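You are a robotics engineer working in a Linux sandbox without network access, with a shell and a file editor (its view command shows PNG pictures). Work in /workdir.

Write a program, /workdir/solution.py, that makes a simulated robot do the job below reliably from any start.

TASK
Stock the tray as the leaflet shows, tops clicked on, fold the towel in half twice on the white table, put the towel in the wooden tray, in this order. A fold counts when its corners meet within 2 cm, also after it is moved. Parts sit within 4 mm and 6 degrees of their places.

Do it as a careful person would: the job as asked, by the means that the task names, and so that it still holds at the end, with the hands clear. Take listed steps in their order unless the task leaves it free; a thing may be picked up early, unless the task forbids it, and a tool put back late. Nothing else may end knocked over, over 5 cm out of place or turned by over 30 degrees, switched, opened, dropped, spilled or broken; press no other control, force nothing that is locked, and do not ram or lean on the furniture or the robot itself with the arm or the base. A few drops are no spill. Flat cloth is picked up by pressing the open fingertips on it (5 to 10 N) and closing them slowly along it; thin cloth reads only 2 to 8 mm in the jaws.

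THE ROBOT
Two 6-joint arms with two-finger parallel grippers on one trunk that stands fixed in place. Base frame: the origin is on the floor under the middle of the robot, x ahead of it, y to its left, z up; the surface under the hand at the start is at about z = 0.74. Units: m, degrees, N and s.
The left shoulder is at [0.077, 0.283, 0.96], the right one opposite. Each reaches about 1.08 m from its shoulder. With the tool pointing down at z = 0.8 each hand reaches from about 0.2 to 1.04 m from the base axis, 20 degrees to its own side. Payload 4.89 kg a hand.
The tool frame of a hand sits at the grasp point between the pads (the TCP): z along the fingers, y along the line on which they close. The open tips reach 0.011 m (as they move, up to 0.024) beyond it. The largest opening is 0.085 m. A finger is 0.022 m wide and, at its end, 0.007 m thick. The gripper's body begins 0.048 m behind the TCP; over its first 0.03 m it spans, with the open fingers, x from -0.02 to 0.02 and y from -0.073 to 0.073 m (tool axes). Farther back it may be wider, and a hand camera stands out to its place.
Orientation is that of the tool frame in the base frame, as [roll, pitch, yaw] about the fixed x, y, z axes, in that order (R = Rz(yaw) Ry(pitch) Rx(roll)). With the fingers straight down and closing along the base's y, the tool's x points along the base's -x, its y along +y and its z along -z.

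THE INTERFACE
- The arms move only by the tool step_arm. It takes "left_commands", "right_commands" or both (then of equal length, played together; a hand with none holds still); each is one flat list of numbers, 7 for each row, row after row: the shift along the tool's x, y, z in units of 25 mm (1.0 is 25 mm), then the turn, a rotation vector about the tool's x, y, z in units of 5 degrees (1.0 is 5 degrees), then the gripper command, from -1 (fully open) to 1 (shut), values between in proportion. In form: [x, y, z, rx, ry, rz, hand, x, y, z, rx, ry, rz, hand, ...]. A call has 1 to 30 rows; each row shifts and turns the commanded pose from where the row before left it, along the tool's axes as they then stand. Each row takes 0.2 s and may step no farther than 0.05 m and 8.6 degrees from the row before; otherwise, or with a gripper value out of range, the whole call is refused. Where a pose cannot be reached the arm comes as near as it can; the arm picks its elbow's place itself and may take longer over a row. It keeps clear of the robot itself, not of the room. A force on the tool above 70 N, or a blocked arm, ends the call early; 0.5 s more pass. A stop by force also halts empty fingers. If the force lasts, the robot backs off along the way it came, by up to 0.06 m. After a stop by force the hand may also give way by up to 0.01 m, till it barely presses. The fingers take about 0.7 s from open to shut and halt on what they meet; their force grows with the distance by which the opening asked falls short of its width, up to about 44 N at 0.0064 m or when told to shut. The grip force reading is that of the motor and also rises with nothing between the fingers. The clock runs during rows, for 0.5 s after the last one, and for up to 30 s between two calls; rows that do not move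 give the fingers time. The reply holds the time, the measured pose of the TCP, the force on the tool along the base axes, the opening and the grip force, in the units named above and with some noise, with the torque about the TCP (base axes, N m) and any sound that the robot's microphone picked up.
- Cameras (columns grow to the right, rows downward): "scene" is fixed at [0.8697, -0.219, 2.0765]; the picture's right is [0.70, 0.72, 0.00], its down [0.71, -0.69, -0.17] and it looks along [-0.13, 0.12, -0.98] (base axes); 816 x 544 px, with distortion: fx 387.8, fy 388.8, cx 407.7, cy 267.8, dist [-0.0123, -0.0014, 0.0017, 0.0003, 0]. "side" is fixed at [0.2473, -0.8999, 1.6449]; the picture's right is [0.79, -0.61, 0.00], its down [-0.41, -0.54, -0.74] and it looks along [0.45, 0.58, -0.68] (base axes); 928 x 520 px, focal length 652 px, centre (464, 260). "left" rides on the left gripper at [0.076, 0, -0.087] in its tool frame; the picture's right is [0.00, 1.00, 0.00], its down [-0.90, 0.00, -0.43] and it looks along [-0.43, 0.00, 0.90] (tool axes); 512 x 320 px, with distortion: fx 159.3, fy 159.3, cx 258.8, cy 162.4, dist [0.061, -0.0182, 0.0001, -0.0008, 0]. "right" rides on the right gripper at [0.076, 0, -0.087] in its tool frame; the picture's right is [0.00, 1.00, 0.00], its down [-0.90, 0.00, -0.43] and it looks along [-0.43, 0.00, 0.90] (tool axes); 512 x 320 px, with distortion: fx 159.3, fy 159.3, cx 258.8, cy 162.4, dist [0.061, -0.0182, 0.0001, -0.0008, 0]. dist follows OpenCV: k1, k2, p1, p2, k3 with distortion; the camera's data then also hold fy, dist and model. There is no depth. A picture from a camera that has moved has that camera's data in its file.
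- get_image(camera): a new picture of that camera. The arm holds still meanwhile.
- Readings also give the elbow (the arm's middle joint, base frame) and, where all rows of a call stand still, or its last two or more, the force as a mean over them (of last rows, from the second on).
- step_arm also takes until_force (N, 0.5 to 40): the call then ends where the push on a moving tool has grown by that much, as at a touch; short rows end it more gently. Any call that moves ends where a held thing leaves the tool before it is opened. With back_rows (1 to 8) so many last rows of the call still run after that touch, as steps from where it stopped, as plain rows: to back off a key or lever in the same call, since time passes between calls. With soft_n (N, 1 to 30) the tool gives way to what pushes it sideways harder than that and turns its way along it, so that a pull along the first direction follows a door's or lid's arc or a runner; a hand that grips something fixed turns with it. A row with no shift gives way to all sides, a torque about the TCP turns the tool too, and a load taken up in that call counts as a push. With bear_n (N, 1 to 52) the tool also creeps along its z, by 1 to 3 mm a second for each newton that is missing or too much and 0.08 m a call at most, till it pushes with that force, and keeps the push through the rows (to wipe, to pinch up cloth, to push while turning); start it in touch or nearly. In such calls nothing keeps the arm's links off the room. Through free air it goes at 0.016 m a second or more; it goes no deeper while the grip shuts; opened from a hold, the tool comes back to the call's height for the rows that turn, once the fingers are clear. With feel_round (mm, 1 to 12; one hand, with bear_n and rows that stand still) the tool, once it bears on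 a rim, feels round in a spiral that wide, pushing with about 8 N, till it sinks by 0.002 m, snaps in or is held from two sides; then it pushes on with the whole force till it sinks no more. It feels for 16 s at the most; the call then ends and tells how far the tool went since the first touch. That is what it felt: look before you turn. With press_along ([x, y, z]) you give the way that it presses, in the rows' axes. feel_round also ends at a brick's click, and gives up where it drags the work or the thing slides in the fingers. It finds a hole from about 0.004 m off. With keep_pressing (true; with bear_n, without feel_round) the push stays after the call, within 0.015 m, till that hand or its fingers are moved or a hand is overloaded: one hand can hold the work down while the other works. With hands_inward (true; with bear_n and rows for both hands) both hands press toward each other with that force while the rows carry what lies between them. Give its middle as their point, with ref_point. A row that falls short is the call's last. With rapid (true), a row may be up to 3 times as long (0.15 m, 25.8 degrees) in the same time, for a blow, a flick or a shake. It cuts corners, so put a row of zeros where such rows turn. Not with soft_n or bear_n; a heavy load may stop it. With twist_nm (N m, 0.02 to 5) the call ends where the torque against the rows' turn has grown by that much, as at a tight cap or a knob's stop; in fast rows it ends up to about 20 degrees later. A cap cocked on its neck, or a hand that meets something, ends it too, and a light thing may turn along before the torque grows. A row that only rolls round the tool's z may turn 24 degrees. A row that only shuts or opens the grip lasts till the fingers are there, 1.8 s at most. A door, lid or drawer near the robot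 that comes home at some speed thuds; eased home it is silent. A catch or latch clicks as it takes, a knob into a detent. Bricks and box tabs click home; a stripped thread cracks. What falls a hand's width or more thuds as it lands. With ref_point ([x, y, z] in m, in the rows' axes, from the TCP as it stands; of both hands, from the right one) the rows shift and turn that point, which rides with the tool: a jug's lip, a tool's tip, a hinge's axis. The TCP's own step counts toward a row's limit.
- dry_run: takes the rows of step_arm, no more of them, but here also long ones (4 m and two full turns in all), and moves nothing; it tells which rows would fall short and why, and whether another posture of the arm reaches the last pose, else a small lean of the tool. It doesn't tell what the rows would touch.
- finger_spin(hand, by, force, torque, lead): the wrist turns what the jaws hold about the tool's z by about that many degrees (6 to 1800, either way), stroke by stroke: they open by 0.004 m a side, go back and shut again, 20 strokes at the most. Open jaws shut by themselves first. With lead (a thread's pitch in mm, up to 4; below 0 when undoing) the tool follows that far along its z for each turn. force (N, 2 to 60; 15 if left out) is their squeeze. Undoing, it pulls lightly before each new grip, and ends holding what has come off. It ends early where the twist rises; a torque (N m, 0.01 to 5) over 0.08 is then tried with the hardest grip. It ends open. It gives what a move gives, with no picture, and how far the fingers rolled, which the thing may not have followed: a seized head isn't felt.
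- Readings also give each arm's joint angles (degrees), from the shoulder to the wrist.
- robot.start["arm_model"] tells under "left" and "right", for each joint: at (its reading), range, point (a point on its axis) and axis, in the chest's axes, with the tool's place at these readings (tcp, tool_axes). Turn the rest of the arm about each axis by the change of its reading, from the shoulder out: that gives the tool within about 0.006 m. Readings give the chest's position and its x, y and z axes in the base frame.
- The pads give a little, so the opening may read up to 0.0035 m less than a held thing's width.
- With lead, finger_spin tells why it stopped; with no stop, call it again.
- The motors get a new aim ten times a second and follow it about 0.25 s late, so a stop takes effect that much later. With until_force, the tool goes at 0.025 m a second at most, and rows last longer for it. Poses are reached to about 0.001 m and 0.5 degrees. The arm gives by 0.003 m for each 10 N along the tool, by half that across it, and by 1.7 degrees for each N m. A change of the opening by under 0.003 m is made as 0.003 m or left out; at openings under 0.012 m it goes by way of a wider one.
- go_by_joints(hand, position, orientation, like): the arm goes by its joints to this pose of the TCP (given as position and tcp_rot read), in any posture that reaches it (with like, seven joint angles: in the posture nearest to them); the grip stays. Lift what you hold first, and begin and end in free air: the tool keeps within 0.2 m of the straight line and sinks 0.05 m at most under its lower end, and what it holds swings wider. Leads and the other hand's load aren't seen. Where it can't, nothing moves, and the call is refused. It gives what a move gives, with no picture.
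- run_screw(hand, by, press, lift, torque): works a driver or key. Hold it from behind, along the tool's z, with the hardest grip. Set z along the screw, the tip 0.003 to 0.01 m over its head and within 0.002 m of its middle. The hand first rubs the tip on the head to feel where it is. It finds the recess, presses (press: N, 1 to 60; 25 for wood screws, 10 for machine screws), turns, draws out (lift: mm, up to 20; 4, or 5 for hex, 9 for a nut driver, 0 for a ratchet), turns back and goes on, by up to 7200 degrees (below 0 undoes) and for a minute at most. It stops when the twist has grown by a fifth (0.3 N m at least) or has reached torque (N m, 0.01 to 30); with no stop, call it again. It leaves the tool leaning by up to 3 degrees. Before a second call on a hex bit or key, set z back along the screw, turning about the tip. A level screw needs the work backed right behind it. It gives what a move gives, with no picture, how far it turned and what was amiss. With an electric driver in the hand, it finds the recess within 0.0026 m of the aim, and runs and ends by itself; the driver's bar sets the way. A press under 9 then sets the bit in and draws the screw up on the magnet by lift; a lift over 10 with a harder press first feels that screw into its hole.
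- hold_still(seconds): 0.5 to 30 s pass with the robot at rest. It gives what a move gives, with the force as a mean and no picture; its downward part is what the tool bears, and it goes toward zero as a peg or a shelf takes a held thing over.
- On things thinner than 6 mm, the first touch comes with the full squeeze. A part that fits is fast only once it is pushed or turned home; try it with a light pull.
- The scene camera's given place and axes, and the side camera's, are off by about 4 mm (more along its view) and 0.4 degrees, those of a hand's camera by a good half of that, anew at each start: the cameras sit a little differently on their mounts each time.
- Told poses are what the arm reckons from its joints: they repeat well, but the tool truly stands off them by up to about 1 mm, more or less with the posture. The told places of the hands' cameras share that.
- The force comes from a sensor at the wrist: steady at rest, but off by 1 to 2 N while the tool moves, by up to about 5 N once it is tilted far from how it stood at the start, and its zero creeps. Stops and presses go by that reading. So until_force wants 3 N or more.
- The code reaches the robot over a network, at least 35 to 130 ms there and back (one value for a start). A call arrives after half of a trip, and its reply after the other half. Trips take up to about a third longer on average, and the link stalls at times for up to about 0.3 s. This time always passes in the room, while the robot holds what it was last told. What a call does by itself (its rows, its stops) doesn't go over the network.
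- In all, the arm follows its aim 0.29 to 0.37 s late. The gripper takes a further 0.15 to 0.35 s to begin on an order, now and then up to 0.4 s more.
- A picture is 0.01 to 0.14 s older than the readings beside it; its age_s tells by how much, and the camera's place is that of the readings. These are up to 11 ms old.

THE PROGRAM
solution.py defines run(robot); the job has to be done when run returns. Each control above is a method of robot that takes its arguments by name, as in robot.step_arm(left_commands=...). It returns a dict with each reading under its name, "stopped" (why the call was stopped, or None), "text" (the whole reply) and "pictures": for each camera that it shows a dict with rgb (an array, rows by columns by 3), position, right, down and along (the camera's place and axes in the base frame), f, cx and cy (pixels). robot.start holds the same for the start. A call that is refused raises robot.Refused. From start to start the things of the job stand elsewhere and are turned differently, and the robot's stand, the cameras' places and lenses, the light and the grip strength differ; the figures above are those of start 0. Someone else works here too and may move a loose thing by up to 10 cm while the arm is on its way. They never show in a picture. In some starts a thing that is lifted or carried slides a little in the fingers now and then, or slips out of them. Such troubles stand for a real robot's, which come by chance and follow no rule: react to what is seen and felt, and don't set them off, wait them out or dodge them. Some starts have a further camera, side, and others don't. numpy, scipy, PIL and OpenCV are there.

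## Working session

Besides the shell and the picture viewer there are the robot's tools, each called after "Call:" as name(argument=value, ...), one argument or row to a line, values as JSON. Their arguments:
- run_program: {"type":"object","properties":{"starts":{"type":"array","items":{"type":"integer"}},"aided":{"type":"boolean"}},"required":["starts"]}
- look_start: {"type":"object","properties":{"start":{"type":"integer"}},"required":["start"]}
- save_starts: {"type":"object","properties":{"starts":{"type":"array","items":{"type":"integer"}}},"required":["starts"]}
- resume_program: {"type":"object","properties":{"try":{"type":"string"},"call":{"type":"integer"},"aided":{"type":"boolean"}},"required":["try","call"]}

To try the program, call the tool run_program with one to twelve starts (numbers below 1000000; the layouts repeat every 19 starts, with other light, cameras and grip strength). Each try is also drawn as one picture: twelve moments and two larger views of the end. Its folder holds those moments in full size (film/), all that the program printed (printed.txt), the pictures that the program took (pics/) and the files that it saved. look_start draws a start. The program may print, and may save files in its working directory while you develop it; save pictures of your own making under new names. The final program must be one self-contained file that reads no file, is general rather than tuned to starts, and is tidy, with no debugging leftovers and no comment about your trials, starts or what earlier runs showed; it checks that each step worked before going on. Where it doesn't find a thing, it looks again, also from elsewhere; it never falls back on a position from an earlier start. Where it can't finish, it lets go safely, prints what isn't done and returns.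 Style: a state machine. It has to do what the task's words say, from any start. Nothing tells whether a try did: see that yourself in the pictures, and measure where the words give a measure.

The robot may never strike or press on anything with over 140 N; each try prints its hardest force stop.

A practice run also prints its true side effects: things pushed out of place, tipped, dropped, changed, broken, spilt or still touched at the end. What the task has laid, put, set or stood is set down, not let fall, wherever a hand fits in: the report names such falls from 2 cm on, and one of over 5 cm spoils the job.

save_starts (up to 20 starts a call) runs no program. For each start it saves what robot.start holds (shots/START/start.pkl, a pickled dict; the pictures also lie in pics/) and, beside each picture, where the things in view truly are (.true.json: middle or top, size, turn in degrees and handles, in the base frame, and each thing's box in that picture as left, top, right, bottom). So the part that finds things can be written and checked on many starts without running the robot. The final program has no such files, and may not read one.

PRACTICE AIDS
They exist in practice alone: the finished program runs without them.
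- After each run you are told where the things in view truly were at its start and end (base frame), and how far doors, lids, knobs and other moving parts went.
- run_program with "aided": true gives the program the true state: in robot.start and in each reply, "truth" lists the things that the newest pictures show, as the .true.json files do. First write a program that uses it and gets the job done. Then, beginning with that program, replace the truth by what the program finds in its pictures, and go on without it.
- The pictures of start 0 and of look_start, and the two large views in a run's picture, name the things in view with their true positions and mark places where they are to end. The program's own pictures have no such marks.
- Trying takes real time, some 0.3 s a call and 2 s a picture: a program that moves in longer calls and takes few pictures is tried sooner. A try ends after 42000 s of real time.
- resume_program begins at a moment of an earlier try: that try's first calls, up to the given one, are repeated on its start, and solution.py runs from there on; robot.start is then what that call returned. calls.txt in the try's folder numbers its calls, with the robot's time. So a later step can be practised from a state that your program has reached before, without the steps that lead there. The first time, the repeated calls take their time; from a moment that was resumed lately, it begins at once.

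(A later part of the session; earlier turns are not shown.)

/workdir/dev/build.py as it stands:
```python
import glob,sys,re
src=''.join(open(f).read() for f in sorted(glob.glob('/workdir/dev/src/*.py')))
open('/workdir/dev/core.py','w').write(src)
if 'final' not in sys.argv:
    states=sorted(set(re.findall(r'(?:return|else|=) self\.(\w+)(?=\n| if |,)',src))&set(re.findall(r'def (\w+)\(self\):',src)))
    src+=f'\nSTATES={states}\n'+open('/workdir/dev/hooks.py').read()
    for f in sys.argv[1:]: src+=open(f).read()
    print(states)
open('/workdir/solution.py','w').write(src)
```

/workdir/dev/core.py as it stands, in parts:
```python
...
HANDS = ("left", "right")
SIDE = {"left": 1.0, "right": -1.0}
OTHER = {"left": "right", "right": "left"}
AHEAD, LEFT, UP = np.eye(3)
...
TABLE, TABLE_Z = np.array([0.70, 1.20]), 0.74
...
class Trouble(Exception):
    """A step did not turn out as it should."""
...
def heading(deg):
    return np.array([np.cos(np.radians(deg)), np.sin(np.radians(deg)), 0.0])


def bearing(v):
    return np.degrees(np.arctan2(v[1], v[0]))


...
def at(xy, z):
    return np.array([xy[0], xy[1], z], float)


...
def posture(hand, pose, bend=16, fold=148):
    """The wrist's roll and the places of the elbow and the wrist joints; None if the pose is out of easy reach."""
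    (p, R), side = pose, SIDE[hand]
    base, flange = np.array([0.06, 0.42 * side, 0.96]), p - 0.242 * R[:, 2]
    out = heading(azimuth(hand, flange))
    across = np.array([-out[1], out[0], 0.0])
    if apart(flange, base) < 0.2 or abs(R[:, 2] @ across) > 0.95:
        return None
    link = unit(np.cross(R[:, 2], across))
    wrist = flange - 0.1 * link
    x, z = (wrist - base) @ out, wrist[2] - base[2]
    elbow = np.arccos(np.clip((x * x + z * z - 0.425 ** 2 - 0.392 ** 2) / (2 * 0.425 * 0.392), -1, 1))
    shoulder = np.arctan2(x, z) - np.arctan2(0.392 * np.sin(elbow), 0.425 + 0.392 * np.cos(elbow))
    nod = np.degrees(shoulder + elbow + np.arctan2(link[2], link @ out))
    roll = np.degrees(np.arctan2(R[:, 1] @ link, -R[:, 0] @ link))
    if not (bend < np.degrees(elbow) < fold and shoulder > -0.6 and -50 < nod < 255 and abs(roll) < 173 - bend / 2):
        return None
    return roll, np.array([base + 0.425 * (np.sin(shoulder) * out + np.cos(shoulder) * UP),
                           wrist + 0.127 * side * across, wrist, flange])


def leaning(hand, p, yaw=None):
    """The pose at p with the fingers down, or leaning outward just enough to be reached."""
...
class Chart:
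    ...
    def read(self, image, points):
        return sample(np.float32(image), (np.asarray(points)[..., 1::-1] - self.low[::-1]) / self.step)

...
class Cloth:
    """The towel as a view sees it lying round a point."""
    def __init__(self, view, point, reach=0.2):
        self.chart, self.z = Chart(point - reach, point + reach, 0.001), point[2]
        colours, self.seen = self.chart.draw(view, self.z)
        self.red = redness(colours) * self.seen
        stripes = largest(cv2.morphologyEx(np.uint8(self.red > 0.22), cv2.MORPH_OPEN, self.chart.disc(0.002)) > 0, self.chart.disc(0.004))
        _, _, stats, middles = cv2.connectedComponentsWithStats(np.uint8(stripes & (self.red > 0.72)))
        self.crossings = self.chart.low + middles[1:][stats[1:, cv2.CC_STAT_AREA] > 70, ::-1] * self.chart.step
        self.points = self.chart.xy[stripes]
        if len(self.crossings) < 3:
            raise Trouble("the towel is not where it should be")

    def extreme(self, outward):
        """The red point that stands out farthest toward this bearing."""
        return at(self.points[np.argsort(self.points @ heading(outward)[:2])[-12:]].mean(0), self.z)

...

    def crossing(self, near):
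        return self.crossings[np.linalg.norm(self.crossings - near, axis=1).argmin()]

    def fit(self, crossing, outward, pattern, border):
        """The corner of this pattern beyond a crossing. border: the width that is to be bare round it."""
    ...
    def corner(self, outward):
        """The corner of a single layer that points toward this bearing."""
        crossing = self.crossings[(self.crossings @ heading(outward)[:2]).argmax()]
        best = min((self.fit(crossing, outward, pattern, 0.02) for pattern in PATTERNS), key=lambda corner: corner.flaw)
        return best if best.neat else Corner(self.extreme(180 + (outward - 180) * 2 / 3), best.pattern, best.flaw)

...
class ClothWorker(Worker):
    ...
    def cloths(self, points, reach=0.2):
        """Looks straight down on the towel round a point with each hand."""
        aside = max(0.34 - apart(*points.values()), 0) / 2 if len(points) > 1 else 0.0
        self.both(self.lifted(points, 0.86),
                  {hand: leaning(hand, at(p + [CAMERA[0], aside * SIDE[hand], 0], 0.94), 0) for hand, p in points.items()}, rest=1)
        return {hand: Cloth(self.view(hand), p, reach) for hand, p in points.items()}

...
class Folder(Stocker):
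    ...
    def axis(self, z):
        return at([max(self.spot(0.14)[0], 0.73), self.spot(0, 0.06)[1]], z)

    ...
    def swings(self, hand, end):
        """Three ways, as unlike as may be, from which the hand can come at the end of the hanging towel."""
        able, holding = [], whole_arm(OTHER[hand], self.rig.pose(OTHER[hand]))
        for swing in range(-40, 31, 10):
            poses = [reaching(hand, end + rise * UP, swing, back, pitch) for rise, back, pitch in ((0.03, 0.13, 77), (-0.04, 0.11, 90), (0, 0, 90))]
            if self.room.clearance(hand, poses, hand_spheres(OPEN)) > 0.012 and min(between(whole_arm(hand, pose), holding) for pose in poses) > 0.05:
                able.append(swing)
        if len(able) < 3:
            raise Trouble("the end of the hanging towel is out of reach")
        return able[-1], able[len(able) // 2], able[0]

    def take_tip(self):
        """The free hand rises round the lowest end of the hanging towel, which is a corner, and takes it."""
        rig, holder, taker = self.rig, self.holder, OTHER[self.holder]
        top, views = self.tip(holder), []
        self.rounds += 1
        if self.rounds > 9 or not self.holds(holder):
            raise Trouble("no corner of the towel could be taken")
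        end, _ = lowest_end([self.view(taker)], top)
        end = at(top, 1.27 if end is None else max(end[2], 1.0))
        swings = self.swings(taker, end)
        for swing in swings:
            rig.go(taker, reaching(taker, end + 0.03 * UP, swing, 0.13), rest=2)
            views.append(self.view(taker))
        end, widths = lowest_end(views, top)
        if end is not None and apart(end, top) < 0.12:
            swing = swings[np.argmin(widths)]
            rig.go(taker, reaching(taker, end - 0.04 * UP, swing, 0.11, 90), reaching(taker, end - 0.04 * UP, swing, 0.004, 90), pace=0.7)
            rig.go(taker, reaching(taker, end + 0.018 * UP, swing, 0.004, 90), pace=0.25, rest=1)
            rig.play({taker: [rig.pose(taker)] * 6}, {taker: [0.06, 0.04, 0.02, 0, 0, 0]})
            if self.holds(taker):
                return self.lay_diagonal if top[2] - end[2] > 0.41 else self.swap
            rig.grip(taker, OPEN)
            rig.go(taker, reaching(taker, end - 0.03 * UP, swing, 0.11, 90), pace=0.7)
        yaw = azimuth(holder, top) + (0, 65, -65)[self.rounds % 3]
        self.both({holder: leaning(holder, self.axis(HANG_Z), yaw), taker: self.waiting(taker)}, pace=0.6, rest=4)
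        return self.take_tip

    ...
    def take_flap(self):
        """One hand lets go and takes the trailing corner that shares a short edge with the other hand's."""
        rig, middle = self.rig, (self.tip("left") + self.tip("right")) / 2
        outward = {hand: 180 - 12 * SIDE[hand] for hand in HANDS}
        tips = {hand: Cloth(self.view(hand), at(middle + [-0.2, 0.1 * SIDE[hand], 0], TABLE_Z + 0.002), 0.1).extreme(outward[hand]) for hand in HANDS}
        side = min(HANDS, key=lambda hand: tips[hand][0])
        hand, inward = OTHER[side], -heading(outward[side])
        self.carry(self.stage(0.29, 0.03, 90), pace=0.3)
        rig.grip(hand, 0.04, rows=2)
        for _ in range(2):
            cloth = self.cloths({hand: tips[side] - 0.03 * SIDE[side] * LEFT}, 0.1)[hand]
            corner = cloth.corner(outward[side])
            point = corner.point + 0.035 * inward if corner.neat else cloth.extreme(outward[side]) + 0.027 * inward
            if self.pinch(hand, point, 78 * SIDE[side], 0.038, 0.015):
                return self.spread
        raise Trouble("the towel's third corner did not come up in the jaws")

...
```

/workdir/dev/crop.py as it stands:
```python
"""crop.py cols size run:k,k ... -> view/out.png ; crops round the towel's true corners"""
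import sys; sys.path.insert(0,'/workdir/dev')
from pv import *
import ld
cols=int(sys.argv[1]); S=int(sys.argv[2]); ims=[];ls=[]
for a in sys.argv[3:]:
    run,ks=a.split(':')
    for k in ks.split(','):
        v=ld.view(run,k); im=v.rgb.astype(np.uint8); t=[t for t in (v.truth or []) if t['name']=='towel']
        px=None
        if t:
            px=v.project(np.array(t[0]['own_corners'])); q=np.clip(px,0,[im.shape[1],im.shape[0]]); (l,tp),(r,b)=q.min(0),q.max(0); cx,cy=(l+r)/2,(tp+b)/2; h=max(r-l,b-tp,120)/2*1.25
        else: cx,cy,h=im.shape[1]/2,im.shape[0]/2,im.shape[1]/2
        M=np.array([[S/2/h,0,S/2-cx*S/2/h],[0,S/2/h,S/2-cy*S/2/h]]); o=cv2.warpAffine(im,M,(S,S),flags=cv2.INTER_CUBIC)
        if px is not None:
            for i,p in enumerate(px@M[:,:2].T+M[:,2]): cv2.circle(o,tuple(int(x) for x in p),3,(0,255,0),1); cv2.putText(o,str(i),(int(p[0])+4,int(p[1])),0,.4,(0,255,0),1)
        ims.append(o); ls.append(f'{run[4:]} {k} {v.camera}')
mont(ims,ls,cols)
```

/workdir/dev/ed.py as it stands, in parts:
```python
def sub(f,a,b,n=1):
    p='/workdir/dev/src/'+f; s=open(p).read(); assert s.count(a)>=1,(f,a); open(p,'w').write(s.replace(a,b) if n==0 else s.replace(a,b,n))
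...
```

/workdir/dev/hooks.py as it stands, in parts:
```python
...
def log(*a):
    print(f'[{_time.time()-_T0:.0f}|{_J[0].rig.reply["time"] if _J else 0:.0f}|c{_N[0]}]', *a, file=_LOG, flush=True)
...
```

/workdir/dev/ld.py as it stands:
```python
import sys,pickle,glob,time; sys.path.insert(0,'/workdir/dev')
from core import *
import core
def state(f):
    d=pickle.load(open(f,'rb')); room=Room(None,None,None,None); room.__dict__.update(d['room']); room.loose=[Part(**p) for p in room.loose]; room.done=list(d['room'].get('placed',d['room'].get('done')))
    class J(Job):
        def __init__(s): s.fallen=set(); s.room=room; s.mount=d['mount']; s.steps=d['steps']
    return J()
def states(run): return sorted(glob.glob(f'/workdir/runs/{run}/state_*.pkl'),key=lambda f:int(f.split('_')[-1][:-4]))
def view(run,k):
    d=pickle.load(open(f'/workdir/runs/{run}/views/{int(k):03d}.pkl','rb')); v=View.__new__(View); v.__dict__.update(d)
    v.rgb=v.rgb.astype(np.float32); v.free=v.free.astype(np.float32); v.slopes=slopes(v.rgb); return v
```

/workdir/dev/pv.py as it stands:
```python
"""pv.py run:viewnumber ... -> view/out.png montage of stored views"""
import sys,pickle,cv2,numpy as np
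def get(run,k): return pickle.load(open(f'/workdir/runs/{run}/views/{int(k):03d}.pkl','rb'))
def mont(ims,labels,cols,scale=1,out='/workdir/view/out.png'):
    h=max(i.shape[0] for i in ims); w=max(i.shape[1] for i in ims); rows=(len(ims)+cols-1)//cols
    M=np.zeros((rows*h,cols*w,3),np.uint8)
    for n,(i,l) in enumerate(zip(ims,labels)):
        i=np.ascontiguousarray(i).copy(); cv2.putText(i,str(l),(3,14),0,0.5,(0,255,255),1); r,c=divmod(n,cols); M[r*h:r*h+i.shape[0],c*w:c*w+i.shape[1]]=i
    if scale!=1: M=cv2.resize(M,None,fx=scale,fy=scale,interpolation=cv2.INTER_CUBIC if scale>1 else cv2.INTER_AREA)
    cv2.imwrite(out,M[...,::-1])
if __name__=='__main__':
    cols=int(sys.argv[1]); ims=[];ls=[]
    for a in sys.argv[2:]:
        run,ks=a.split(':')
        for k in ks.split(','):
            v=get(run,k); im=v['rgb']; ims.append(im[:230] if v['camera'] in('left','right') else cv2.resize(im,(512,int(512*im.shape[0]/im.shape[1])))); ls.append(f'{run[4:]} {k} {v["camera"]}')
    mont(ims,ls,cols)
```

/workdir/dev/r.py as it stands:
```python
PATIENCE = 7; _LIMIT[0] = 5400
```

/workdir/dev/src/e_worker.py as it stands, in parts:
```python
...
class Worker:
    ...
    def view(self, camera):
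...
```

```bash
cd /workdir && cat > dev/rng.sh <<'E'
#!/bin/bash
# rng.sh RUN A B [width]
awk -F'|c' -v A=$2 -v B=$3 '{split($2,a,"]"); if (a[1]>=A && a[1]<=B) print}' /workdir/runs/$1/log.txt | sed -E "s/'(stops so far|hardest press)[^']*',? ?//g; s/ \[\]$//; s/^\[[0-9]+\|/[/; s/ +/ /g" | cut -c1-${4:-200}
E
chmod +x dev/rng.sh; dev/rng.sh 013_start12 441 600 | grep -v -E "step_arm|view" | cut -c1-170; dev/rng.sh 013_start12 480 497
```

```text
[957|c441] STATE hang
[963|c443] TRUE [[313,-18,395],[326,90,438],[296,59,753],[313,66,677]] L:c2[32, 0, -7]
[963|c443] STATE take_tip
[969|c450] lowest_end ([762, -41, 1157], 360, 'c0 err [14, 16, 22]') [102, 86, 27]
[977|c454] TRUE [[317,-33,395],[319,86,437],[296,59,753],[313,67,677]] L:c2[32, 0, -7] R:c0[40, -3, -48]
[977|c454] STATE swap
[982|c456] STATE hang
[986|c458] TRUE [[262,40,768],[281,72,572],[147,145,403],[264,63,463]] R:c0[38, -4, -51]
[986|c458] STATE take_tip
[992|c465] lowest_end ([723, -4, 1190], 328, 'c3 err [32, -53, 0]') [52, 42, 40]
[1009|c469] TRUE [[262,38,768],[351,45,572],[293,20,427],[278,48,451]] L:c2[41, 0, -11] R:c0[38, -6, -51]
[1009|c469] STATE swap
[1015|c471] STATE hang
[1018|c473] TRUE [[291,32,445],[284,93,427],[287,63,747],[273,68,784]] L:c2[42, 0, -11]
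[1018|c473] STATE take_tip
[1024|c480] lowest_end ([728, 29, 1180], 337, 'c0 err [3, 37, -5]') [111, 75, 92]
[1037|c484] TRUE [[292,28,447],[307,75,427],[288,63,747],[273,67,783]] L:c2[42, 0, -11] R:c1[31, 4, -3]
[1037|c484] STATE swap
[1043|c486] STATE hang
[1045|c488] TRUE [[330,4,423],[289,44,663],[205,129,468],[264,122,400]] R:c1[18, 2, -9]
[1045|c488] STATE take_tip
[1051|c495] lowest_end ([728, 117, 1042], 370, 'c3 err [-14, 68, -35]') [79, 58, 90]
[1066|c499] TRUE [[305,73,349],[292,56,599],[289,140,373],[396,170,306]] L:c2[-36, -9, -17] R:c1[19, 0, -8]
[1066|c499] STATE swap
[1070|c501] STATE hang
[1074|c503] TRUE [[353,90,373],[378,48,457],[313,48,824],[329,46,672]] L:c2[-40, -4, -26]
[1074|c503] STATE take_tip
[1080|c510] lowest_end ([787, 55, 1121], 396, 'c0 err [-5, 2, 8]') [31, 47, 68]
[1107|c514] TRUE [[370,89,377],[379,41,458],[312,48,825],[328,45,672]] L:c2[-40, -5, -27] R:c0[23, 0, -4]
[1107|c514] STATE swap
[1113|c516] STATE hang
[1116|c518] TRUE [[295,63,764],[329,64,606],[151,192,494],[298,202,441]] R:c0[18, 1, -16]
[1116|c518] STATE take_tip
[1122|c525] lowest_end ([745, 145, 1211], 302, 'c3 err [-86, 27, -16]') [53, 52, 53]
[1140|c529] TRUE [[297,60,769],[315,30,588],[283,192,518],[398,122,475]] L:c2[-34, 1, -55] R:c0[19, 0, -14]
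[1140|c529] STATE swap
[1145|c531] STATE hang
[1148|c533] TRUE [[316,-2,452],[375,35,542],[286,67,833],[374,75,693]] L:c2[-31, 2, -56]
[1148|c533] STATE take_tip
[1155|c540] lowest_end ([744, -17, 1201], 317, 'c0 err [-8, 8, 10]') [58, 55, 35]
[1167|c544] TRUE [[308,10,449],[371,41,541],[286,67,833],[374,76,693]] L:c2[-31, 2, -56] R:c0[30, -1, -27]
[1167|c544] STATE swap
[1172|c546] STATE hang
[1176|c548] TRUE [[282,53,765],[308,37,568],[124,126,400],[286,101,439]] R:c0[29, -1, -28]
[1176|c548] STATE take_tip
[1182|c555] lowest_end ([713, -1, 1144], 375, 'c3 err [-4, -39, -37]') [47, 49, 48]
[1200|c559] TRUE [[282,53,765],[367,52,562],[257,22,364],[370,105,444]] L:c2[58, -11, -43] R:c0[29, -1, -28]
[1200|c559] STATE swap
[1205|c561] STATE hang
[1208|c563] TRUE [[326,119,384],[371,65,436],[250,63,750],[267,130,690]] L:c2[57, -13, -44]
[1208|c563] STATE take_tip
[1214|c570] lowest_end ([748, 70, 1146], 372, 'c0 err [-5, -8, 23]') [43, 58, 18]
[1231|c574] TRUE [[308,93,384],[365,70,435],[250,63,750],[265,130,690]] L:c2[57, -13, -44] R:c0[40, 2, -32]
[1231|c574] STATE swap
[1237|c576] STATE hang
[1240|c578] TRUE [[272,50,774],[278,73,584],[237,186,378],[354,107,445]] R:c0[26, 1, -42]
[1240|c578] STATE take_tip
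[1240|c578] TROUBLE in take_tip no corner of the towel could be taken
[1240|c578] TROUBLE in take_tip no corner of the towel could be taken
[1240|c578] STATE regroup
[1242|c579] STATE hang
[1243|c581] TRUE [[271,50,774],[279,37,581],[285,122,350],[397,40,450]] R:c0[27, 1, -42]
[1243|c581] STATE take_tip
[1249|c588] lowest_end ([706, 97, 1100], 419, 'c2 err [5, 5, 10]') [24, 60, 69]
[1263|c592] TRUE [[271,51,774],[278,36,581],[281,131,351],[394,71,447]] L:c2[28, 0, -12] R:c0[26, 2, -42]
[1263|c592] STATE lay_diagonal
[1274|c595] stretch 483
[1284|c598] TRUE [[271,-211,128],[194,-69,1],[266,325,98],[201,156,2]] L:c2[29, 0, -14] R:c0[26, -3, -43]
[1284|c598] STATE take_flap
[1284|c599] TROUBLE in take_flap the towel is not where it should be
[1284|c599] TROUBLE in take_flap the towel is not where it should be
[1284|c599] STATE regroup
[1024|c480] view 121 right
[1024|c480] lowest_end ([728, 29, 1180], 337, 'c0 err [3, 37, -5]') [111, 75, 92]
[1024|c481] step_arm 9 R [723.8, 27.8, 1139.7] F[-0.5, -2.9, -2.0] w85.3 
[1027|c482] step_arm 6 R [725.5, 25.9, 1198.4] F[0.1, -2.9, -2.5] w85.3 
[1029|c483] step_arm 6 R [725.5, 26.0, 1198.4] F[-0.1, -2.7, -2.2] w1.7 
[1037|c484] view 122 scene
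[1037|c484] TRUE [[292,28,447],[307,75,427],[288,63,747],[273,67,783]] L:c2[42, 0, -11] R:c1[31, 4, -3]
[1037|c484] STATE swap
[1037|c485] step_arm 13 L [714.0, 125.0, 1178.1] F[-0.3, 2.1, -1.9] w2.7 R [714.1, -69.5, 1277.9] F[1.0, -1.5, -2.3] w1.7 
[1041|c486] step_arm 1 L [714.4, 124.7, 1177.5] F[-0.4, 1.2, -1.0] w85.3 
[1043|c486] STATE hang
[1043|c487] step_arm 13 L [628.9, 114.6, 1210.1] F[2.6, 2.3, 3.9] w85.3 R [722.3, 8.5, 1427.4] F[-3.1, -1.2, -9.1] w1.7 ['stopped in row 9 (right hand): the force on the tool passed its limit at 87 N 
[1045|c488] view 123 scene
[1045|c488] TRUE [[330,4,423],[289,44,663],[205,129,468],[264,122,400]] R:c1[18, 2, -9]
[1045|c488] STATE take_tip
[1045|c489] view 124 left
[1045|c490] step_arm 6 L [616.6, 26.4, 1149.1] F[20.4, 10.0, 42.4] w84.8
[1047|c491] view 125 left
[1047|c492] step_arm 6 L [632.0, 78.4, 1140.8] F[23.1, -0.9, 49.8] w85.7
[1049|c493] view 126 left
[1049|c494] step_arm 6 L [675.8, 122.2, 1132.8] F[16.2, -12.6, 51.1] w86.1
[1051|c495] view 127 left
[1051|c495] lowest_end ([728, 117, 1042], 370, 'c3 err [-14, 68, -35]') [79, 58, 90]
[1051|c496] step_arm 11 L [672.2, 124.0, 1128.1] F[5.3, -3.3, 16.1] w86.3 ['stopped in row 3 (right hand): the force on the tool passed its limit at 88 N (the readings are from after the stop); the co
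[1053|c497] step_arm 19 L [724.1, 120.9, 1076.0] F[4.4, -2.7, 47.6] w84.0
```

```bash
cd /workdir && python dev/crop.py 4 380 013_start12:122,123,124,125,128,105,106,107
```

```text
(no output)
```

View /workdir/view/out.png

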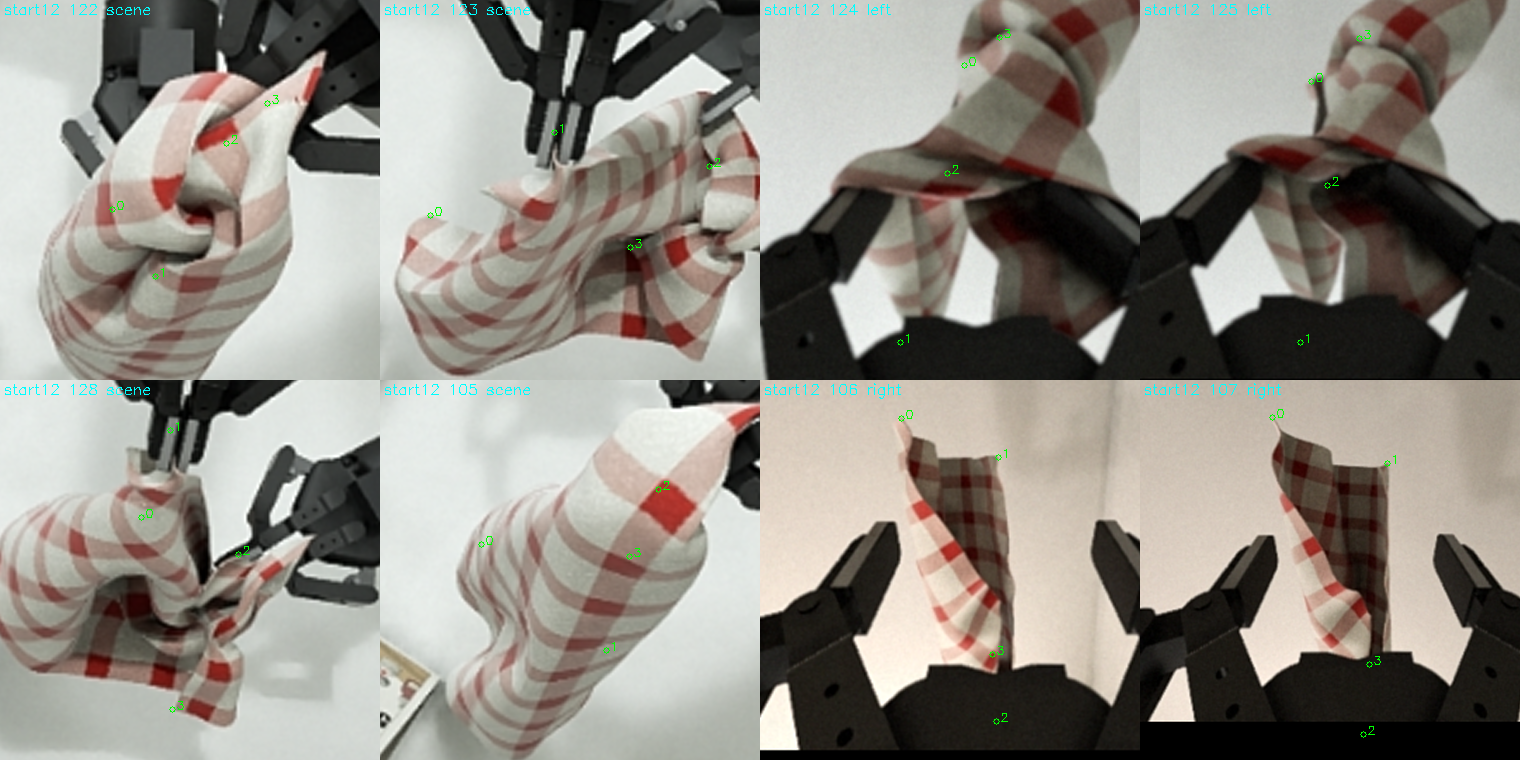

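```bash
cd /workdir && cat > /tmp/t.py <<'E'
import sys,re; sys.path.insert(0,'/workdir/dev')
from ld import *
np.set_printoptions(precision=3,suppress=True,linewidth=150)
for s in (0,1,2,3,6,8,10,12,13,16,17):
    run=f'013_start{s}'; L=open(f'runs/{run}/log.txt').read().split('\n'); out=[]
    for i,l in enumerate(L):
        if 'STATE take_flap' in l:
            k=int(re.search(r'view (\d+)',L[i-2]).group(1)); v=view(run,k)
            c=np.array([t for t in v.truth if t['name']=='towel'][0]['own_corners']); mid=(v.poses['left'][0]+v.poses['right'][0])/2
            try:
                tip=Cloth(v,at(mid-0.12*AHEAD,TABLE_Z),0.2).extreme(180)
            except Trouble: out.append('none'); continue
            j=np.linalg.norm(c-tip,axis=1).argmin(); best=c[:,0].argmin()
            out.append(f"{v.camera[:2]}{np.round((tip-c[j])[:2]*1000).astype(int).tolist()}{'' if j==best else '*%d'%((c[j,0]-c[best,0])*1000)}")
    print(s,*out)
E
python /tmp/t.py; cat dev/src/e_worker.py
```

```text
0 sc[6, 2] sc[6, 1] sc[6, 3] sc[6, 3] sc[5, 5] sc[6, 3] sc[6, 3] sc[5, 3]
1 sc[19, 17] sc[4, -3]*28 sc[5, -5]*15 sc[5, -2]*10 sc[5, -2]*17 sc[19, 17] sc[20, 17] sc[5, -3]
2 sc[18, -5] sc[12, 0]*12 sc[39, 38]*88 none sc[-59, 33] sc[19, 77] sc[9, 90]*8 sc[-59, 34]*21
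3 sc[5, -2] sc[16, 21] sc[17, 20] sc[16, 21] sc[17, 22] sc[39, 66] sc[16, 22] sc[16, 22]
6 sc[5, -1] sc[5, -1] sc[6, -1] sc[5, 0] sc[6, -1] sc[5, -2] sc[5, -2] sc[5, -3]
8 sc[17, 22] sc[4, -3]*19 sc[20, 19] sc[20, 20] sc[20, 19] sc[5, 0]*15 sc[4, -1]*19 sc[17, 22]
10 sc[21, 20] sc[21, 20] sc[21, 20] sc[21, 20] sc[21, 21] sc[22, 20] sc[21, 20] sc[6, -1]*8
12 sc[3, -3]*36 sc[21, 19] none sc[63, 47] sc[5, -5]*7 sc[4, -3]*58 sc[4, -3]*54
13 sc[11, -9] sc[10, -9] sc[10, -8] sc[7, 1] sc[11, -6] sc[11, -8] sc[11, -7] sc[12, -9]
16 sc[11, -8] sc[6, 1] sc[10, -7]*4 sc[5, 2] sc[12, -5] sc[12, -5] sc[10, -7] sc[10, -8]
17 sc[8, -1] sc[7, 1] sc[8, 0] sc[8, 1] sc[9, 0] sc[9, 0] sc[8, 0] sc[8, 0]


# ---------------------------------------------------------------- looking, going, taking and setting down

ORIGIN = np.zeros(3), np.eye(3)


class Worker:
    def __init__(self, robot):
        self.rig, self.room = Rig(robot), None
        self.mount = {camera: np.zeros(6) for camera in ("left", "right", "scene", "side")}
        self.held, self.taken, self.fallen = dict.fromkeys(HANDS), {}, set()

    def view(self, camera):
        view = View(self.rig.picture(camera), self.mount[camera])
        for hand in HANDS:
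            pose, spheres = self.rig.pose(hand), hand_spheres(min(self.rig.width(hand), OPEN))
            view.hide(carried(spheres[:-5] if hand == camera else spheres, pose) + [0, 0, 0, 0.002])
            if hand != camera:
                view.hide(arm_spheres(hand, pose) + [0, 0, 0, 0.008])
        return view

    def bulk(self, hand, opening=0.0):
        """The spheres of a hand with what it holds, or with all the room between its fingers, in tool axes."""
        width = min(max(self.rig.width(hand), opening), OPEN)
        inner = [self.held[hand].spheres()] if self.held[hand] else [hand_spheres(share * width)[:18] for share in (0, 0.33, 0.66)]
        return np.vstack([hand_spheres(width)] + inner)

    def way(self, hand, goal, opening=0.0):
        plan = self.room.low_way if self.held[hand] else self.room.way
        return plan(hand, self.rig.pose(hand), goal, self.bulk(hand, opening))

    def travel(self, opening=None, **goals):
        """Takes the named hands to their poses over whatever is in the way; an idle hand makes room first."""
        ways = {hand: self.way(hand, goal, opening or 0.0) for hand, goal in goals.items()}
        for hand, way in ways.items():
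            idle, there = OTHER[hand], whole_arm(OTHER[hand], self.rig.pose(OTHER[hand]))
            if idle not in goals and goals[hand] is not PARKED[hand] and effort(self.rig.pose(idle), PARKED[idle]) > 0.5 \
                    and min(between(whole_arm(hand, pose), there) for pose in sweep(way, 12)) < 0.1:
                self.travel(**{idle: PARKED[idle]})
        openings = {}
        for hand in ways if opening else ():
            if opening > self.rig.opening[hand] and ways[hand][0][0][2] > self.rig.pose(hand)[0][2] + 0.01:
                self.rig.go(hand, ways[hand].pop(0))
            openings[hand] = opening
        self.follow(ways, openings)

    def follow(self, ways, openings):
        def short():
            return max(np.linalg.norm(self.rig.pose(hand)[0] - way[-1][0]) for hand, way in ways.items())

        stopped = self.rig.move(ways, 0.45 if any(self.held[hand] for hand in ways) else 1.0, openings, rest=1)
        if not stopped and short() > 0.002:
            stopped = self.rig.settle(ways)
        if stopped or short() > 0.012:
            raise Trouble(f"a hand did not get where it should ({stopped})")

    def safe(self, hand, p, R=None):
        """The pose at p, raised till it is well clear of everything."""
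        for rise in np.arange(0, 0.2, 0.02):
            pose = leaning(hand, p + rise * UP, 0) if R is None else (p + rise * UP, R)
            if self.room.clearance(hand, [pose], hand_spheres(OPEN)) > 0.025:
                return pose
        return PARKED[hand]

    def examine(self, hand, part, like, opening=OPEN):
        """Looks at a part from close above and corrects its pose. Returns whether it is there."""
        room, misses = self.room, 0
        for _ in range(4):
            point = part.point(part.kind.telling) if part.upright or part.name == "pourer" else part.middle()
            distance = 0.17 if part.lying and part.name != "pourer" else 0.125
            self.travel(opening, **{hand: room.lookout(hand, point, like, opening, distance + 0.02 * misses)})
            view = self.view(hand)
            if part.name == "pourer":
                chart = Chart(point - 0.045, point + 0.045, 0.001)
                plug = chart.peaks(likeness("pourer", chart, view)[0] * chart.near(point, 0.025))[0][1]
                seen = fit_part([view], "pourer", resting("pourer", room.ground(plug)), 0.0048)
            else:
                seen = fit_part([view], part.name, resting(part.name, room.ground(point), part.name in self.fallen), 0.02)
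            if seen.score < part.kind.sure:
                if misses:
                    return False
                like, misses = turn(UP, -50 * SIDE[hand]) @ like, 1
                continue
            off = apart(seen.foot, part.foot)
            part.foot, part.axes, part.score = seen.foot, seen.axes, seen.score
            if off < (0.005 if part.name in self.fallen else 0.015):
                break
        return True

    def has(self, hand):
        """Whether the hand still holds its part."""
        return self.held[hand] is not None and self.rig.width(hand) > self.taken[hand].width / 2

    def lower(self, hand, pose):
        """Goes down to a pose, slowly at the end, till something bears. Returns how far above the pose that was."""
        if not self.rig.go(hand, raised(pose, 0.004), pace=0.1, until_force=5):
            self.rig.go(hand, raised(pose, -0.009), pace=0.03, until_force=4)
        return self.rig.pose(hand)[0][2] - pose[0][2]

    def shut_on(self, hand, part, grasp):
        """Shuts the jaws on a part and notes how it sits in them."""
        self.rig.grip(hand, 0.0)
        if not grasp.width - 0.0055 < self.rig.width(hand) < grasp.width + 0.003:
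            self.rig.grip(hand, grasp.opening)
            raise Trouble(f"the {part.name} is not in the jaws")
        held = part.moved(self.rig.pose(hand), ORIGIN)
        self.held[hand] = Part(part.name, held.foot * [1, 0, 1], frame(held.axes[:, 2] * [1, 0, 1]))
        self.taken[hand] = grasp

    def take(self, hand, part, grasp):
        self.travel(grasp.opening, **{hand: raised(grasp.pose, part.posts()[:, 3].max() + 0.04 - grasp.pose[0][2])})
        if self.rig.go(hand, grasp.pose, pace=0.1, until_force=6, rest=1):
            self.rig.shift(hand, 0.05 * UP)
            raise Trouble(f"the fingers met something on the way to the {part.name}")
        self.shut_on(hand, part, grasp)
        self.room.loose.remove(part)
        self.rig.shift(hand, 0.01 * UP, pace=0.15)

    def let_go(self, hand):
        """Opens the hand a little and draws it back along its fingers, till they are clear of the part."""
        depth = tip_reach(0) + 0.012 - self.held[hand].spheres()[:, 2].min()
        self.rig.grip(hand, self.rig.width(hand) + 0.016, rows=3)
        self.held[hand] = None
        self.rig.shift(hand, -depth * self.rig.pose(hand)[1][:, 2], pace=0.4)
```

```bash
cd /workdir && cat > /tmp/t.py <<'E'
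import sys,re; sys.path.insert(0,'/workdir/dev')
from ld import *
np.set_printoptions(precision=3,suppress=True,linewidth=150)
for s in (0,1,2,3,6,8,10,12,13,16,17):
    run=f'013_start{s}'; L=open(f'runs/{run}/log.txt').read().split('\n'); out=[]
    for i,l in enumerate(L):
        if 'STATE take_flap' in l:
            k=int(re.search(r'view (\d+)',L[i-2]).group(1)); v=view(run,k)
            c=np.array([t for t in v.truth if t['name']=='towel'][0]['own_corners']); mid=(v.poses['left'][0]+v.poses['right'][0])/2
            v=view(run,k+1); cl=Cloth.__new__(Cloth)
            try: cl.__init__(v,at(mid+[-0.14,0.1,0],TABLE_Z+.002),0.12)
            except Trouble: pass
            if len(cl.points)<20: out.append('none'); continue
            tip=cl.extreme(168); j=np.argsort(c[:,1])[2]
            out.append(f"{np.round((tip-c[j])[:2]*1000).astype(int).tolist()}@{(mid[0]-c[j,0])*1000:.0f}")
    print(s,*out)
E
python /tmp/t.py; grep -n "def towel_mask" -A12 dev/src/*.py
```

```text
0 [18, -19]@69 [17, -19]@78 [13, -91]@49 [22, -91]@56 [17, -20]@60 [18, -20]@53 [17, -20]@59 [19, -19]@53
1 [6, -1]@70 [6, -1]@82 [7, -2]@83 [6, -1]@83 [6, -3]@83 [7, -1]@79 [6, -1]@81 [6, -2]@78
2 [16, -6]@157 [17, -2]@132 [12, -8]@150 [15, -4]@128 [-48, 55]@18 [-38, 58]@38 [-42, 58]@27 [-47, 57]@10
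3 [5, -1]@60 [6, 0]@57 [5, -1]@68 [6, 0]@57 [6, 0]@73 [6, 0]@57 [7, 2]@52 [7, 2]@60
6 [6, 0]@141 [6, 0]@133 [7, -1]@148 [7, -1]@141 [6, -1]@136 [5, -1]@138 [5, 0]@140 [6, -2]@139
8 [6, -1]@62 [6, -1]@81 [6, 0]@76 [6, 0]@79 [6, 0]@89 [6, 1]@68 [6, 1]@44 none
10 [5, 1]@69 [6, -1]@69 [6, 0]@69 [6, 0]@70 [6, 2]@62 [6, -2]@79 [6, 0]@68 [6, 1]@70
12 [5, -2]@59 [6, 0]@39 [6, -2]@52 none [7, -2]@84 [6, -3]@75 [7, -2]@68
13 [11, -10]@98 [9, -7]@108 [9, -8]@103 [-13, -113]@20 [10, -7]@98 [10, -8]@105 [10, -7]@105 [9, -8]@113
16 [11, -9]@95 [-17, -5]@37 [10, -8]@77 [7, -107]@71 [12, -6]@79 [13, -6]@80 [11, -10]@85 [11, -10]@87
17 [55, 14]@145 [48, 30]@128 [54, 20]@133 [50, 30]@133 [46, 32]@134 [84, 67]@143 [54, 19]@134 [50, 30]@130
dev/src/c_parts.py:207:def towel_mask(chart, views, z):
dev/src/c_parts.py-208-    """Where the checked cloth lies."""
dev/src/c_parts.py-209-    def checks(view):
dev/src/c_parts.py-210-        colours, seen = chart.draw(view, z)
dev/src/c_parts.py-211-        red = np.uint8(tints(colours)["towel"] > 0.5)
dev/src/c_parts.py-212-        return cv2.morphologyEx(red, cv2.MORPH_CLOSE, chart.disc(0.025)), ramp(chart.around(seen, 0.015), 0.8, 1)
dev/src/c_parts.py-213-
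dev/src/c_parts.py-214-    mask = cv2.morphologyEx(np.uint8(blend(chart, views, checks) > 0.45), cv2.MORPH_OPEN, chart.disc(0.008))
dev/src/c_parts.py-215-    count, labels, stats, _ = cv2.connectedComponentsWithStats(mask)
dev/src/c_parts.py-216-    return labels == 1 + stats[1:, cv2.CC_STAT_AREA].argmax() if count > 1 else mask > 0
```

```bash
cd /workdir && cp -r dev/src dev/src_old4 && python - <<'E'
import sys; sys.path.insert(0,'dev')
from ed import *
sub('a_geometry','''                           wrist + 0.127 * side * across, wrist, flange])''','''                           wrist + 0.127 * side * across, wrist + 0.18 * side * across, wrist, flange])''')
sub('f_cloth','''        if len(self.crossings) < 3:
            raise Trouble("the towel is not where it should be")

    def extreme(self, outward):
        """The red point that stands out farthest toward this bearing."""
''','''        self.there = len(self.points) > 150

    def extreme(self, outward):
        """The red point that stands out farthest toward this bearing."""
        if not self.there:
            raise Trouble("the towel is not where it should be")
''')
sub('f_cloth','''    def crossing(self, near):
''','''    def crossing(self, near):
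        if not len(self.crossings):
            raise Trouble("the towel's checks are not to be seen")
''')
sub('f_cloth','''        crossing = self.crossings[(self.crossings @ heading(outward)[:2]).argmax()]
''','''        crossing = self.crossing(1000 * heading(outward)[:2])
''')
sub('i_towel','''        tips = {hand: Cloth(self.view(hand), at(middle + [-0.2, 0.1 * SIDE[hand], 0], TABLE_Z + 0.002), 0.1).extreme(outward[hand]) for hand in HANDS}
        side = min(HANDS, key=lambda hand: tips[hand][0])
''','''        cloths = {hand: Cloth(self.view(hand), at(middle + [-0.14, 0.12 * SIDE[hand], 0], TABLE_Z + 0.002), 0.12) for hand in HANDS}
        tips = {hand: cloth.extreme(outward[hand]) for hand, cloth in cloths.items() if cloth.there or not cloths[OTHER[hand]].there}
        side = min(tips, key=lambda hand: tips[hand][0])
''')
sub('i_towel','''        """Three ways, as unlike as may be, from which the hand can come at the end of the hanging towel."""''','''        """The ways from which the hand can come at the end of the hanging towel."""''')
sub('i_towel','''        if len(able) < 3:
            raise Trouble("the end of the hanging towel is out of reach")
        return able[-1], able[len(able) // 2], able[0]
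''','''        if not able:
            raise Trouble("the end of the hanging towel is out of reach")
        return able
''')
sub('i_towel','''        swings = self.swings(taker, end)
        for swing in swings:''','''        able = self.swings(taker, end)
        swings = able[-1], able[len(able) // 2], able[0]
        for swing in swings:''')
sub('i_towel','''            swing = swings[np.argmin(widths)]
''','''            swing = min(self.swings(taker, end), key=lambda swing: abs(swing - swings[np.argmin(widths)]))
''')
E
cat dev/ed.py; python dev/build.py dev/r.py; cat > /tmp/t.py <<'E'
import sys,re; sys.path.insert(0,'/workdir/dev')
from ld import *
for s in (17,3,2,1,7):
  J=state(states(f'013_start{s}')[-1]); J.room.towel=np.zeros((0,4))
  class Rg:
      def pose(s,h): return s.p
  J.rig=Rg()
  for HZ in (1.53,1.58,1.62):
    out=[]
    for taker in HANDS:
      holder=OTHER[taker]; J.rig.p=leaning(holder,J.axis(HZ)); top=J.rig.p[0]+.025*J.rig.p[1][:,2]
      out.append(f'{taker} lean {np.degrees(np.arccos(-J.rig.p[1][2,2])):.0f}')
      for d in ([0,0,-.455],[.06,.05,-.455],[-.04,-.08,-.455],[0,0,-.25]):
        try: a=J.swings(taker,top+d); out.append(f'{a[0]}..{a[-1]}({len(a)})')
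        except Trouble: out.append('none')
    print(s,HZ,*out)
E
python /tmp/t.py
```

```text
def sub(f,a,b,n=1):
    p='/workdir/dev/src/'+f; s=open(p).read(); assert s.count(a)>=1,(f,a); open(p,'w').write(s.replace(a,b) if n==0 else s.replace(a,b,n))
def cut(f,a,b,new):
    """replaces from the start of a to the start of b (None: end of file)"""
    p='/workdir/dev/src/'+f; s=open(p).read(); i=s.index(a); j=len(s) if b is None else s.index(b,i+1); open(p,'w').write(s[:i]+new+s[j:])
['calibrate', 'check', 'check_fold', 'check_tray', 'choose', 'fetch', 'finish', 'fit', 'fold_over', 'gather', 'hand_over', 'hang', 'lay_diagonal', 'lay_out', 'leave_flat', 'make_room', 'overview', 'pick', 'recover', 'regroup', 'spread', 'stocked', 'stow', 'survey', 'swap', 'take_edge', 'take_flap', 'take_tip', 'turn_over', 'turn_round', 'uncover']
17 1.53 left lean 78 30..-30(3) 30..-30(3) 30..-30(3) 20..-30(3) right lean 54 30..-10(3) 30..-40(3) 30..-30(3) 30..-30(3)
17 1.58 left lean 90 30..-30(3) 30..-30(3) 30..-30(3) 10..-30(3) right lean 63 30..-30(3) 30..-40(3) 30..-30(3) 30..-30(3)
17 1.62 left lean 90 30..-30(3) 30..-30(3) 30..-30(3) 30..-30(3) right lean 72 30..-30(3) 30..-40(3) 30..-30(3) 30..-30(3)
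3 1.53 left lean 63 30..-30(3) 30..-20(3) 30..-30(3) 30..-30(3) right lean 60 30..-30(3) 30..-20(3) 30..-30(3) 30..-30(3)
3 1.58 left lean 75 30..-30(3) 30..-20(3) 30..-30(3) 30..-30(3) right lean 69 30..-30(3) 30..-30(3) 30..-30(3) 30..-30(3)
3 1.62 left lean 87 30..-30(3) 30..-20(3) 30..-30(3) 20..-30(3) right lean 78 30..-30(3) 30..-30(3) 30..-30(3) 30..-30(3)
2 1.53 left lean 69 30..-30(3) 30..-30(3) 30..-30(3) 30..-30(3) right lean 57 30..-30(3) 30..-30(3) 30..-30(3) 30..-30(3)
2 1.58 left lean 84 30..-30(3) 30..-30(3) 30..-30(3) 20..-30(3) right lean 66 30..-30(3) 30..-30(3) 30..-30(3) 30..-30(3)
2 1.62 left lean 90 30..-30(3) 30..-30(3) 30..-30(3) 10..-30(3) right lean 75 30..-30(3) 30..-30(3) 30..-30(3) 30..-30(3)
1 1.53 left lean 90 30..-30(3) 30..-30(3) 30..-30(3) 10..-30(3) right lean 51 30..-30(3) 30..-30(3) 30..-30(3) 30..-30(3)
1 1.58 left lean 90 30..-30(3) 30..-30(3) 30..-30(3) 30..-30(3) right lean 60 30..-30(3) 30..-30(3) 30..-30(3) 30..-30(3)
1 1.62 left lean 90 30..-30(3) 30..-30(3) 30..-30(3) 30..-30(3) right lean 69 30..-30(3) 30..-30(3) 30..-30(3) 30..-30(3)
7 1.53 left lean 69 30..-30(3) 30..-30(3) 30..-30(3) 30..-30(3) right lean 57 30..-30(3) 30..-30(3) 30..-30(3) 30..-30(3)
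7 1.58 left lean 84 30..-30(3) 30..-30(3) 30..-30(3) 20..-30(3) right lean 66 30..-30(3) 30..-30(3) 30..-30(3) 30..-30(3)
7 1.62 left lean 90 30..-30(3) 30..-30(3) 30..-30(3) 10..-30(3) right lean 75 30..-30(3) 30..-30(3) 30..-30(3) 30..-30(3)Traceback (most recent call last):
  File "<stdin>", line 3, in <module>
  File "/workdir/dev/ed.py", line 2, in sub
    p='/workdir/dev/src/'+f; s=open(p).read(); assert s.count(a)>=1,(f,a); open(p,'w').write(s.replace(a,b) if n==0 else s.replace(a,b,n))
                               ~~~~^^^
FileNotFoundError: [Errno 2] No such file or directory: '/workdir/dev/src/a_geometry'
```

```bash
cd /workdir && cat > dev/ed.py <<'E'
def _p(f): return '/workdir/dev/src/'+(f if f.endswith('.py') else f+'.py')
def sub(f,a,b,n=1):
    p=_p(f); s=open(p).read(); assert s.count(a)>=1,(f,a); open(p,'w').write(s.replace(a,b) if n==0 else s.replace(a,b,n))
def cut(f,a,b,new):
    """replaces from the start of a to the start of b (None: end of file)"""
    p=_p(f); s=open(p).read(); i=s.index(a); j=len(s) if b is None else s.index(b,i+1); open(p,'w').write(s[:i]+new+s[j:])
E
python - <<'E'
import sys; sys.path.insert(0,'dev')
from ed import *
sub('a_geometry','''                           wrist + 0.127 * side * across, wrist, flange])''','''                           wrist + 0.127 * side * across, wrist + 0.18 * side * across, wrist, flange])''')
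sub('f_cloth','''        if len(self.crossings) < 3:
            raise Trouble("the towel is not where it should be")

    def extreme(self, outward):
        """The red point that stands out farthest toward this bearing."""
''','''        self.there = len(self.points) > 150

    def extreme(self, outward):
        """The red point that stands out farthest toward this bearing."""
        if not self.there:
            raise Trouble("the towel is not where it should be")
''')
sub('f_cloth','''    def crossing(self, near):
''','''    def crossing(self, near):
        if not len(self.crossings):
            raise Trouble("the towel's checks are not to be seen")
''')
sub('f_cloth','''        crossing = self.crossings[(self.crossings @ heading(outward)[:2]).argmax()]
''','''        crossing = self.crossing(1000 * heading(outward)[:2])
''')
sub('i_towel','''        tips = {hand: Cloth(self.view(hand), at(middle + [-0.2, 0.1 * SIDE[hand], 0], TABLE_Z + 0.002), 0.1).extreme(outward[hand]) for hand in HANDS}
        side = min(HANDS, key=lambda hand: tips[hand][0])
''','''        cloths = {hand: Cloth(self.view(hand), at(middle + [-0.14, 0.12 * SIDE[hand], 0], TABLE_Z + 0.002), 0.12) for hand in HANDS}
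        tips = {hand: cloth.extreme(outward[hand]) for hand, cloth in cloths.items() if cloth.there or not cloths[OTHER[hand]].there}
        side = min(tips, key=lambda hand: tips[hand][0])
''')
sub('i_towel','''        """Three ways, as unlike as may be, from which the hand can come at the end of the hanging towel."""''','''        """The ways from which the hand can come at the end of the hanging towel."""''')
sub('i_towel','''        if len(able) < 3:
            raise Trouble("the end of the hanging towel is out of reach")
        return able[-1], able[len(able) // 2], able[0]
''','''        if not able:
            raise Trouble("the end of the hanging towel is out of reach")
        return able
''')
sub('i_towel','''        swings = self.swings(taker, end)
        for swing in swings:''','''        able = self.swings(taker, end)
        swings = able[-1], able[len(able) // 2], able[0]
        for swing in swings:''')
sub('i_towel','''            swing = swings[np.argmin(widths)]
''','''            swing = min(self.swings(taker, end), key=lambda swing: abs(swing - swings[np.argmin(widths)]))
''')
E
python dev/build.py dev/r.py >/dev/null; sed -i 's/out.append(f.{taker} lean {np.degrees(np.arccos(-J.rig.p\[1\]\[2,2\])):.0f}.)/out.append(f"{taker} lean {np.degrees(np.arccos(-J.rig.p[1][2,2])):.0f} bend {max([b for b in range(0,40,2) if posture(holder,J.rig.p,b)],default=-1)}")/' /tmp/t.py; python /tmp/t.py
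```

```text
17 1.53 left lean 78 bend 26 -20..30(6) -20..30(6) -30..30(7) -20..20(5) right lean 54 bend 32 0..30(4) -40..30(4) -30..30(7) -30..30(7)
17 1.58 left lean 90 bend 20 -20..30(6) -20..30(6) -30..30(7) -20..10(4) right lean 63 bend 30 -30..30(7) -40..30(8) -30..30(7) -30..30(7)
17 1.62 left lean 90 bend -1 -20..30(6) -20..30(6) -30..30(7) -20..30(6) right lean 72 bend 30 -30..30(7) -40..30(8) -30..30(7) -30..30(7)
3 1.53 left lean 63 bend 26 -10..30(5) -10..30(5) -30..30(7) -10..30(5) right lean 60 bend 30 -30..30(7) -20..30(6) -30..30(7) -30..30(7)
3 1.58 left lean 75 bend 26 -10..30(5) -10..30(5) -30..30(7) -10..30(5) right lean 69 bend 26 -30..30(7) -30..30(7) -30..30(7) -30..30(7)
3 1.62 left lean 87 bend 28 -10..30(5) -10..30(5) -30..30(7) -10..20(4) right lean 78 bend 26 -30..30(7) -30..30(7) -30..30(7) -30..30(7)
2 1.53 left lean 69 bend 26 -20..30(6) -10..30(5) -30..30(7) -20..30(6) right lean 57 bend 32 -30..30(7) -30..30(7) -30..30(7) -30..30(7)
2 1.58 left lean 84 bend 28 -20..30(6) -10..30(5) -30..30(7) -20..20(5) right lean 66 bend 30 -30..30(7) -30..30(7) -30..30(7) -30..30(7)
2 1.62 left lean 90 bend 16 -20..30(6) -10..30(5) -30..30(7) -20..10(4) right lean 75 bend 28 -30..30(7) -30..30(7) -30..30(7) -30..30(7)
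1 1.53 left lean 90 bend 24 -30..30(7) -20..30(6) -30..30(7) -30..10(5) right lean 51 bend 32 -30..30(7) -20..30(6) -30..30(7) -30..30(7)
1 1.58 left lean 90 bend -1 -30..30(7) -20..30(6) -30..30(7) -30..30(7) right lean 60 bend 30 -30..30(7) -30..30(7) -30..30(7) -30..30(7)
1 1.62 left lean 90 bend -1 -30..30(7) -20..30(6) -30..30(7) -30..30(7) right lean 69 bend 30 -30..30(7) -30..30(7) -30..30(7) -30..30(7)
7 1.53 left lean 69 bend 26 -20..30(6) -10..30(5) -30..30(7) -20..30(6) right lean 57 bend 32 -30..30(7) -30..30(7) -30..30(7) -30..30(7)
7 1.58 left lean 84 bend 28 -20..30(6) -10..30(5) -30..30(7) -20..20(5) right lean 66 bend 28 -30..30(7) -30..30(7) -30..30(7) -30..30(7)
7 1.62 left lean 90 bend 18 -20..30(6) -10..30(5) -30..30(7) -20..10(4) right lean 75 bend 28 -30..30(7) -30..30(7) -30..30(7) -30..30(7)
```

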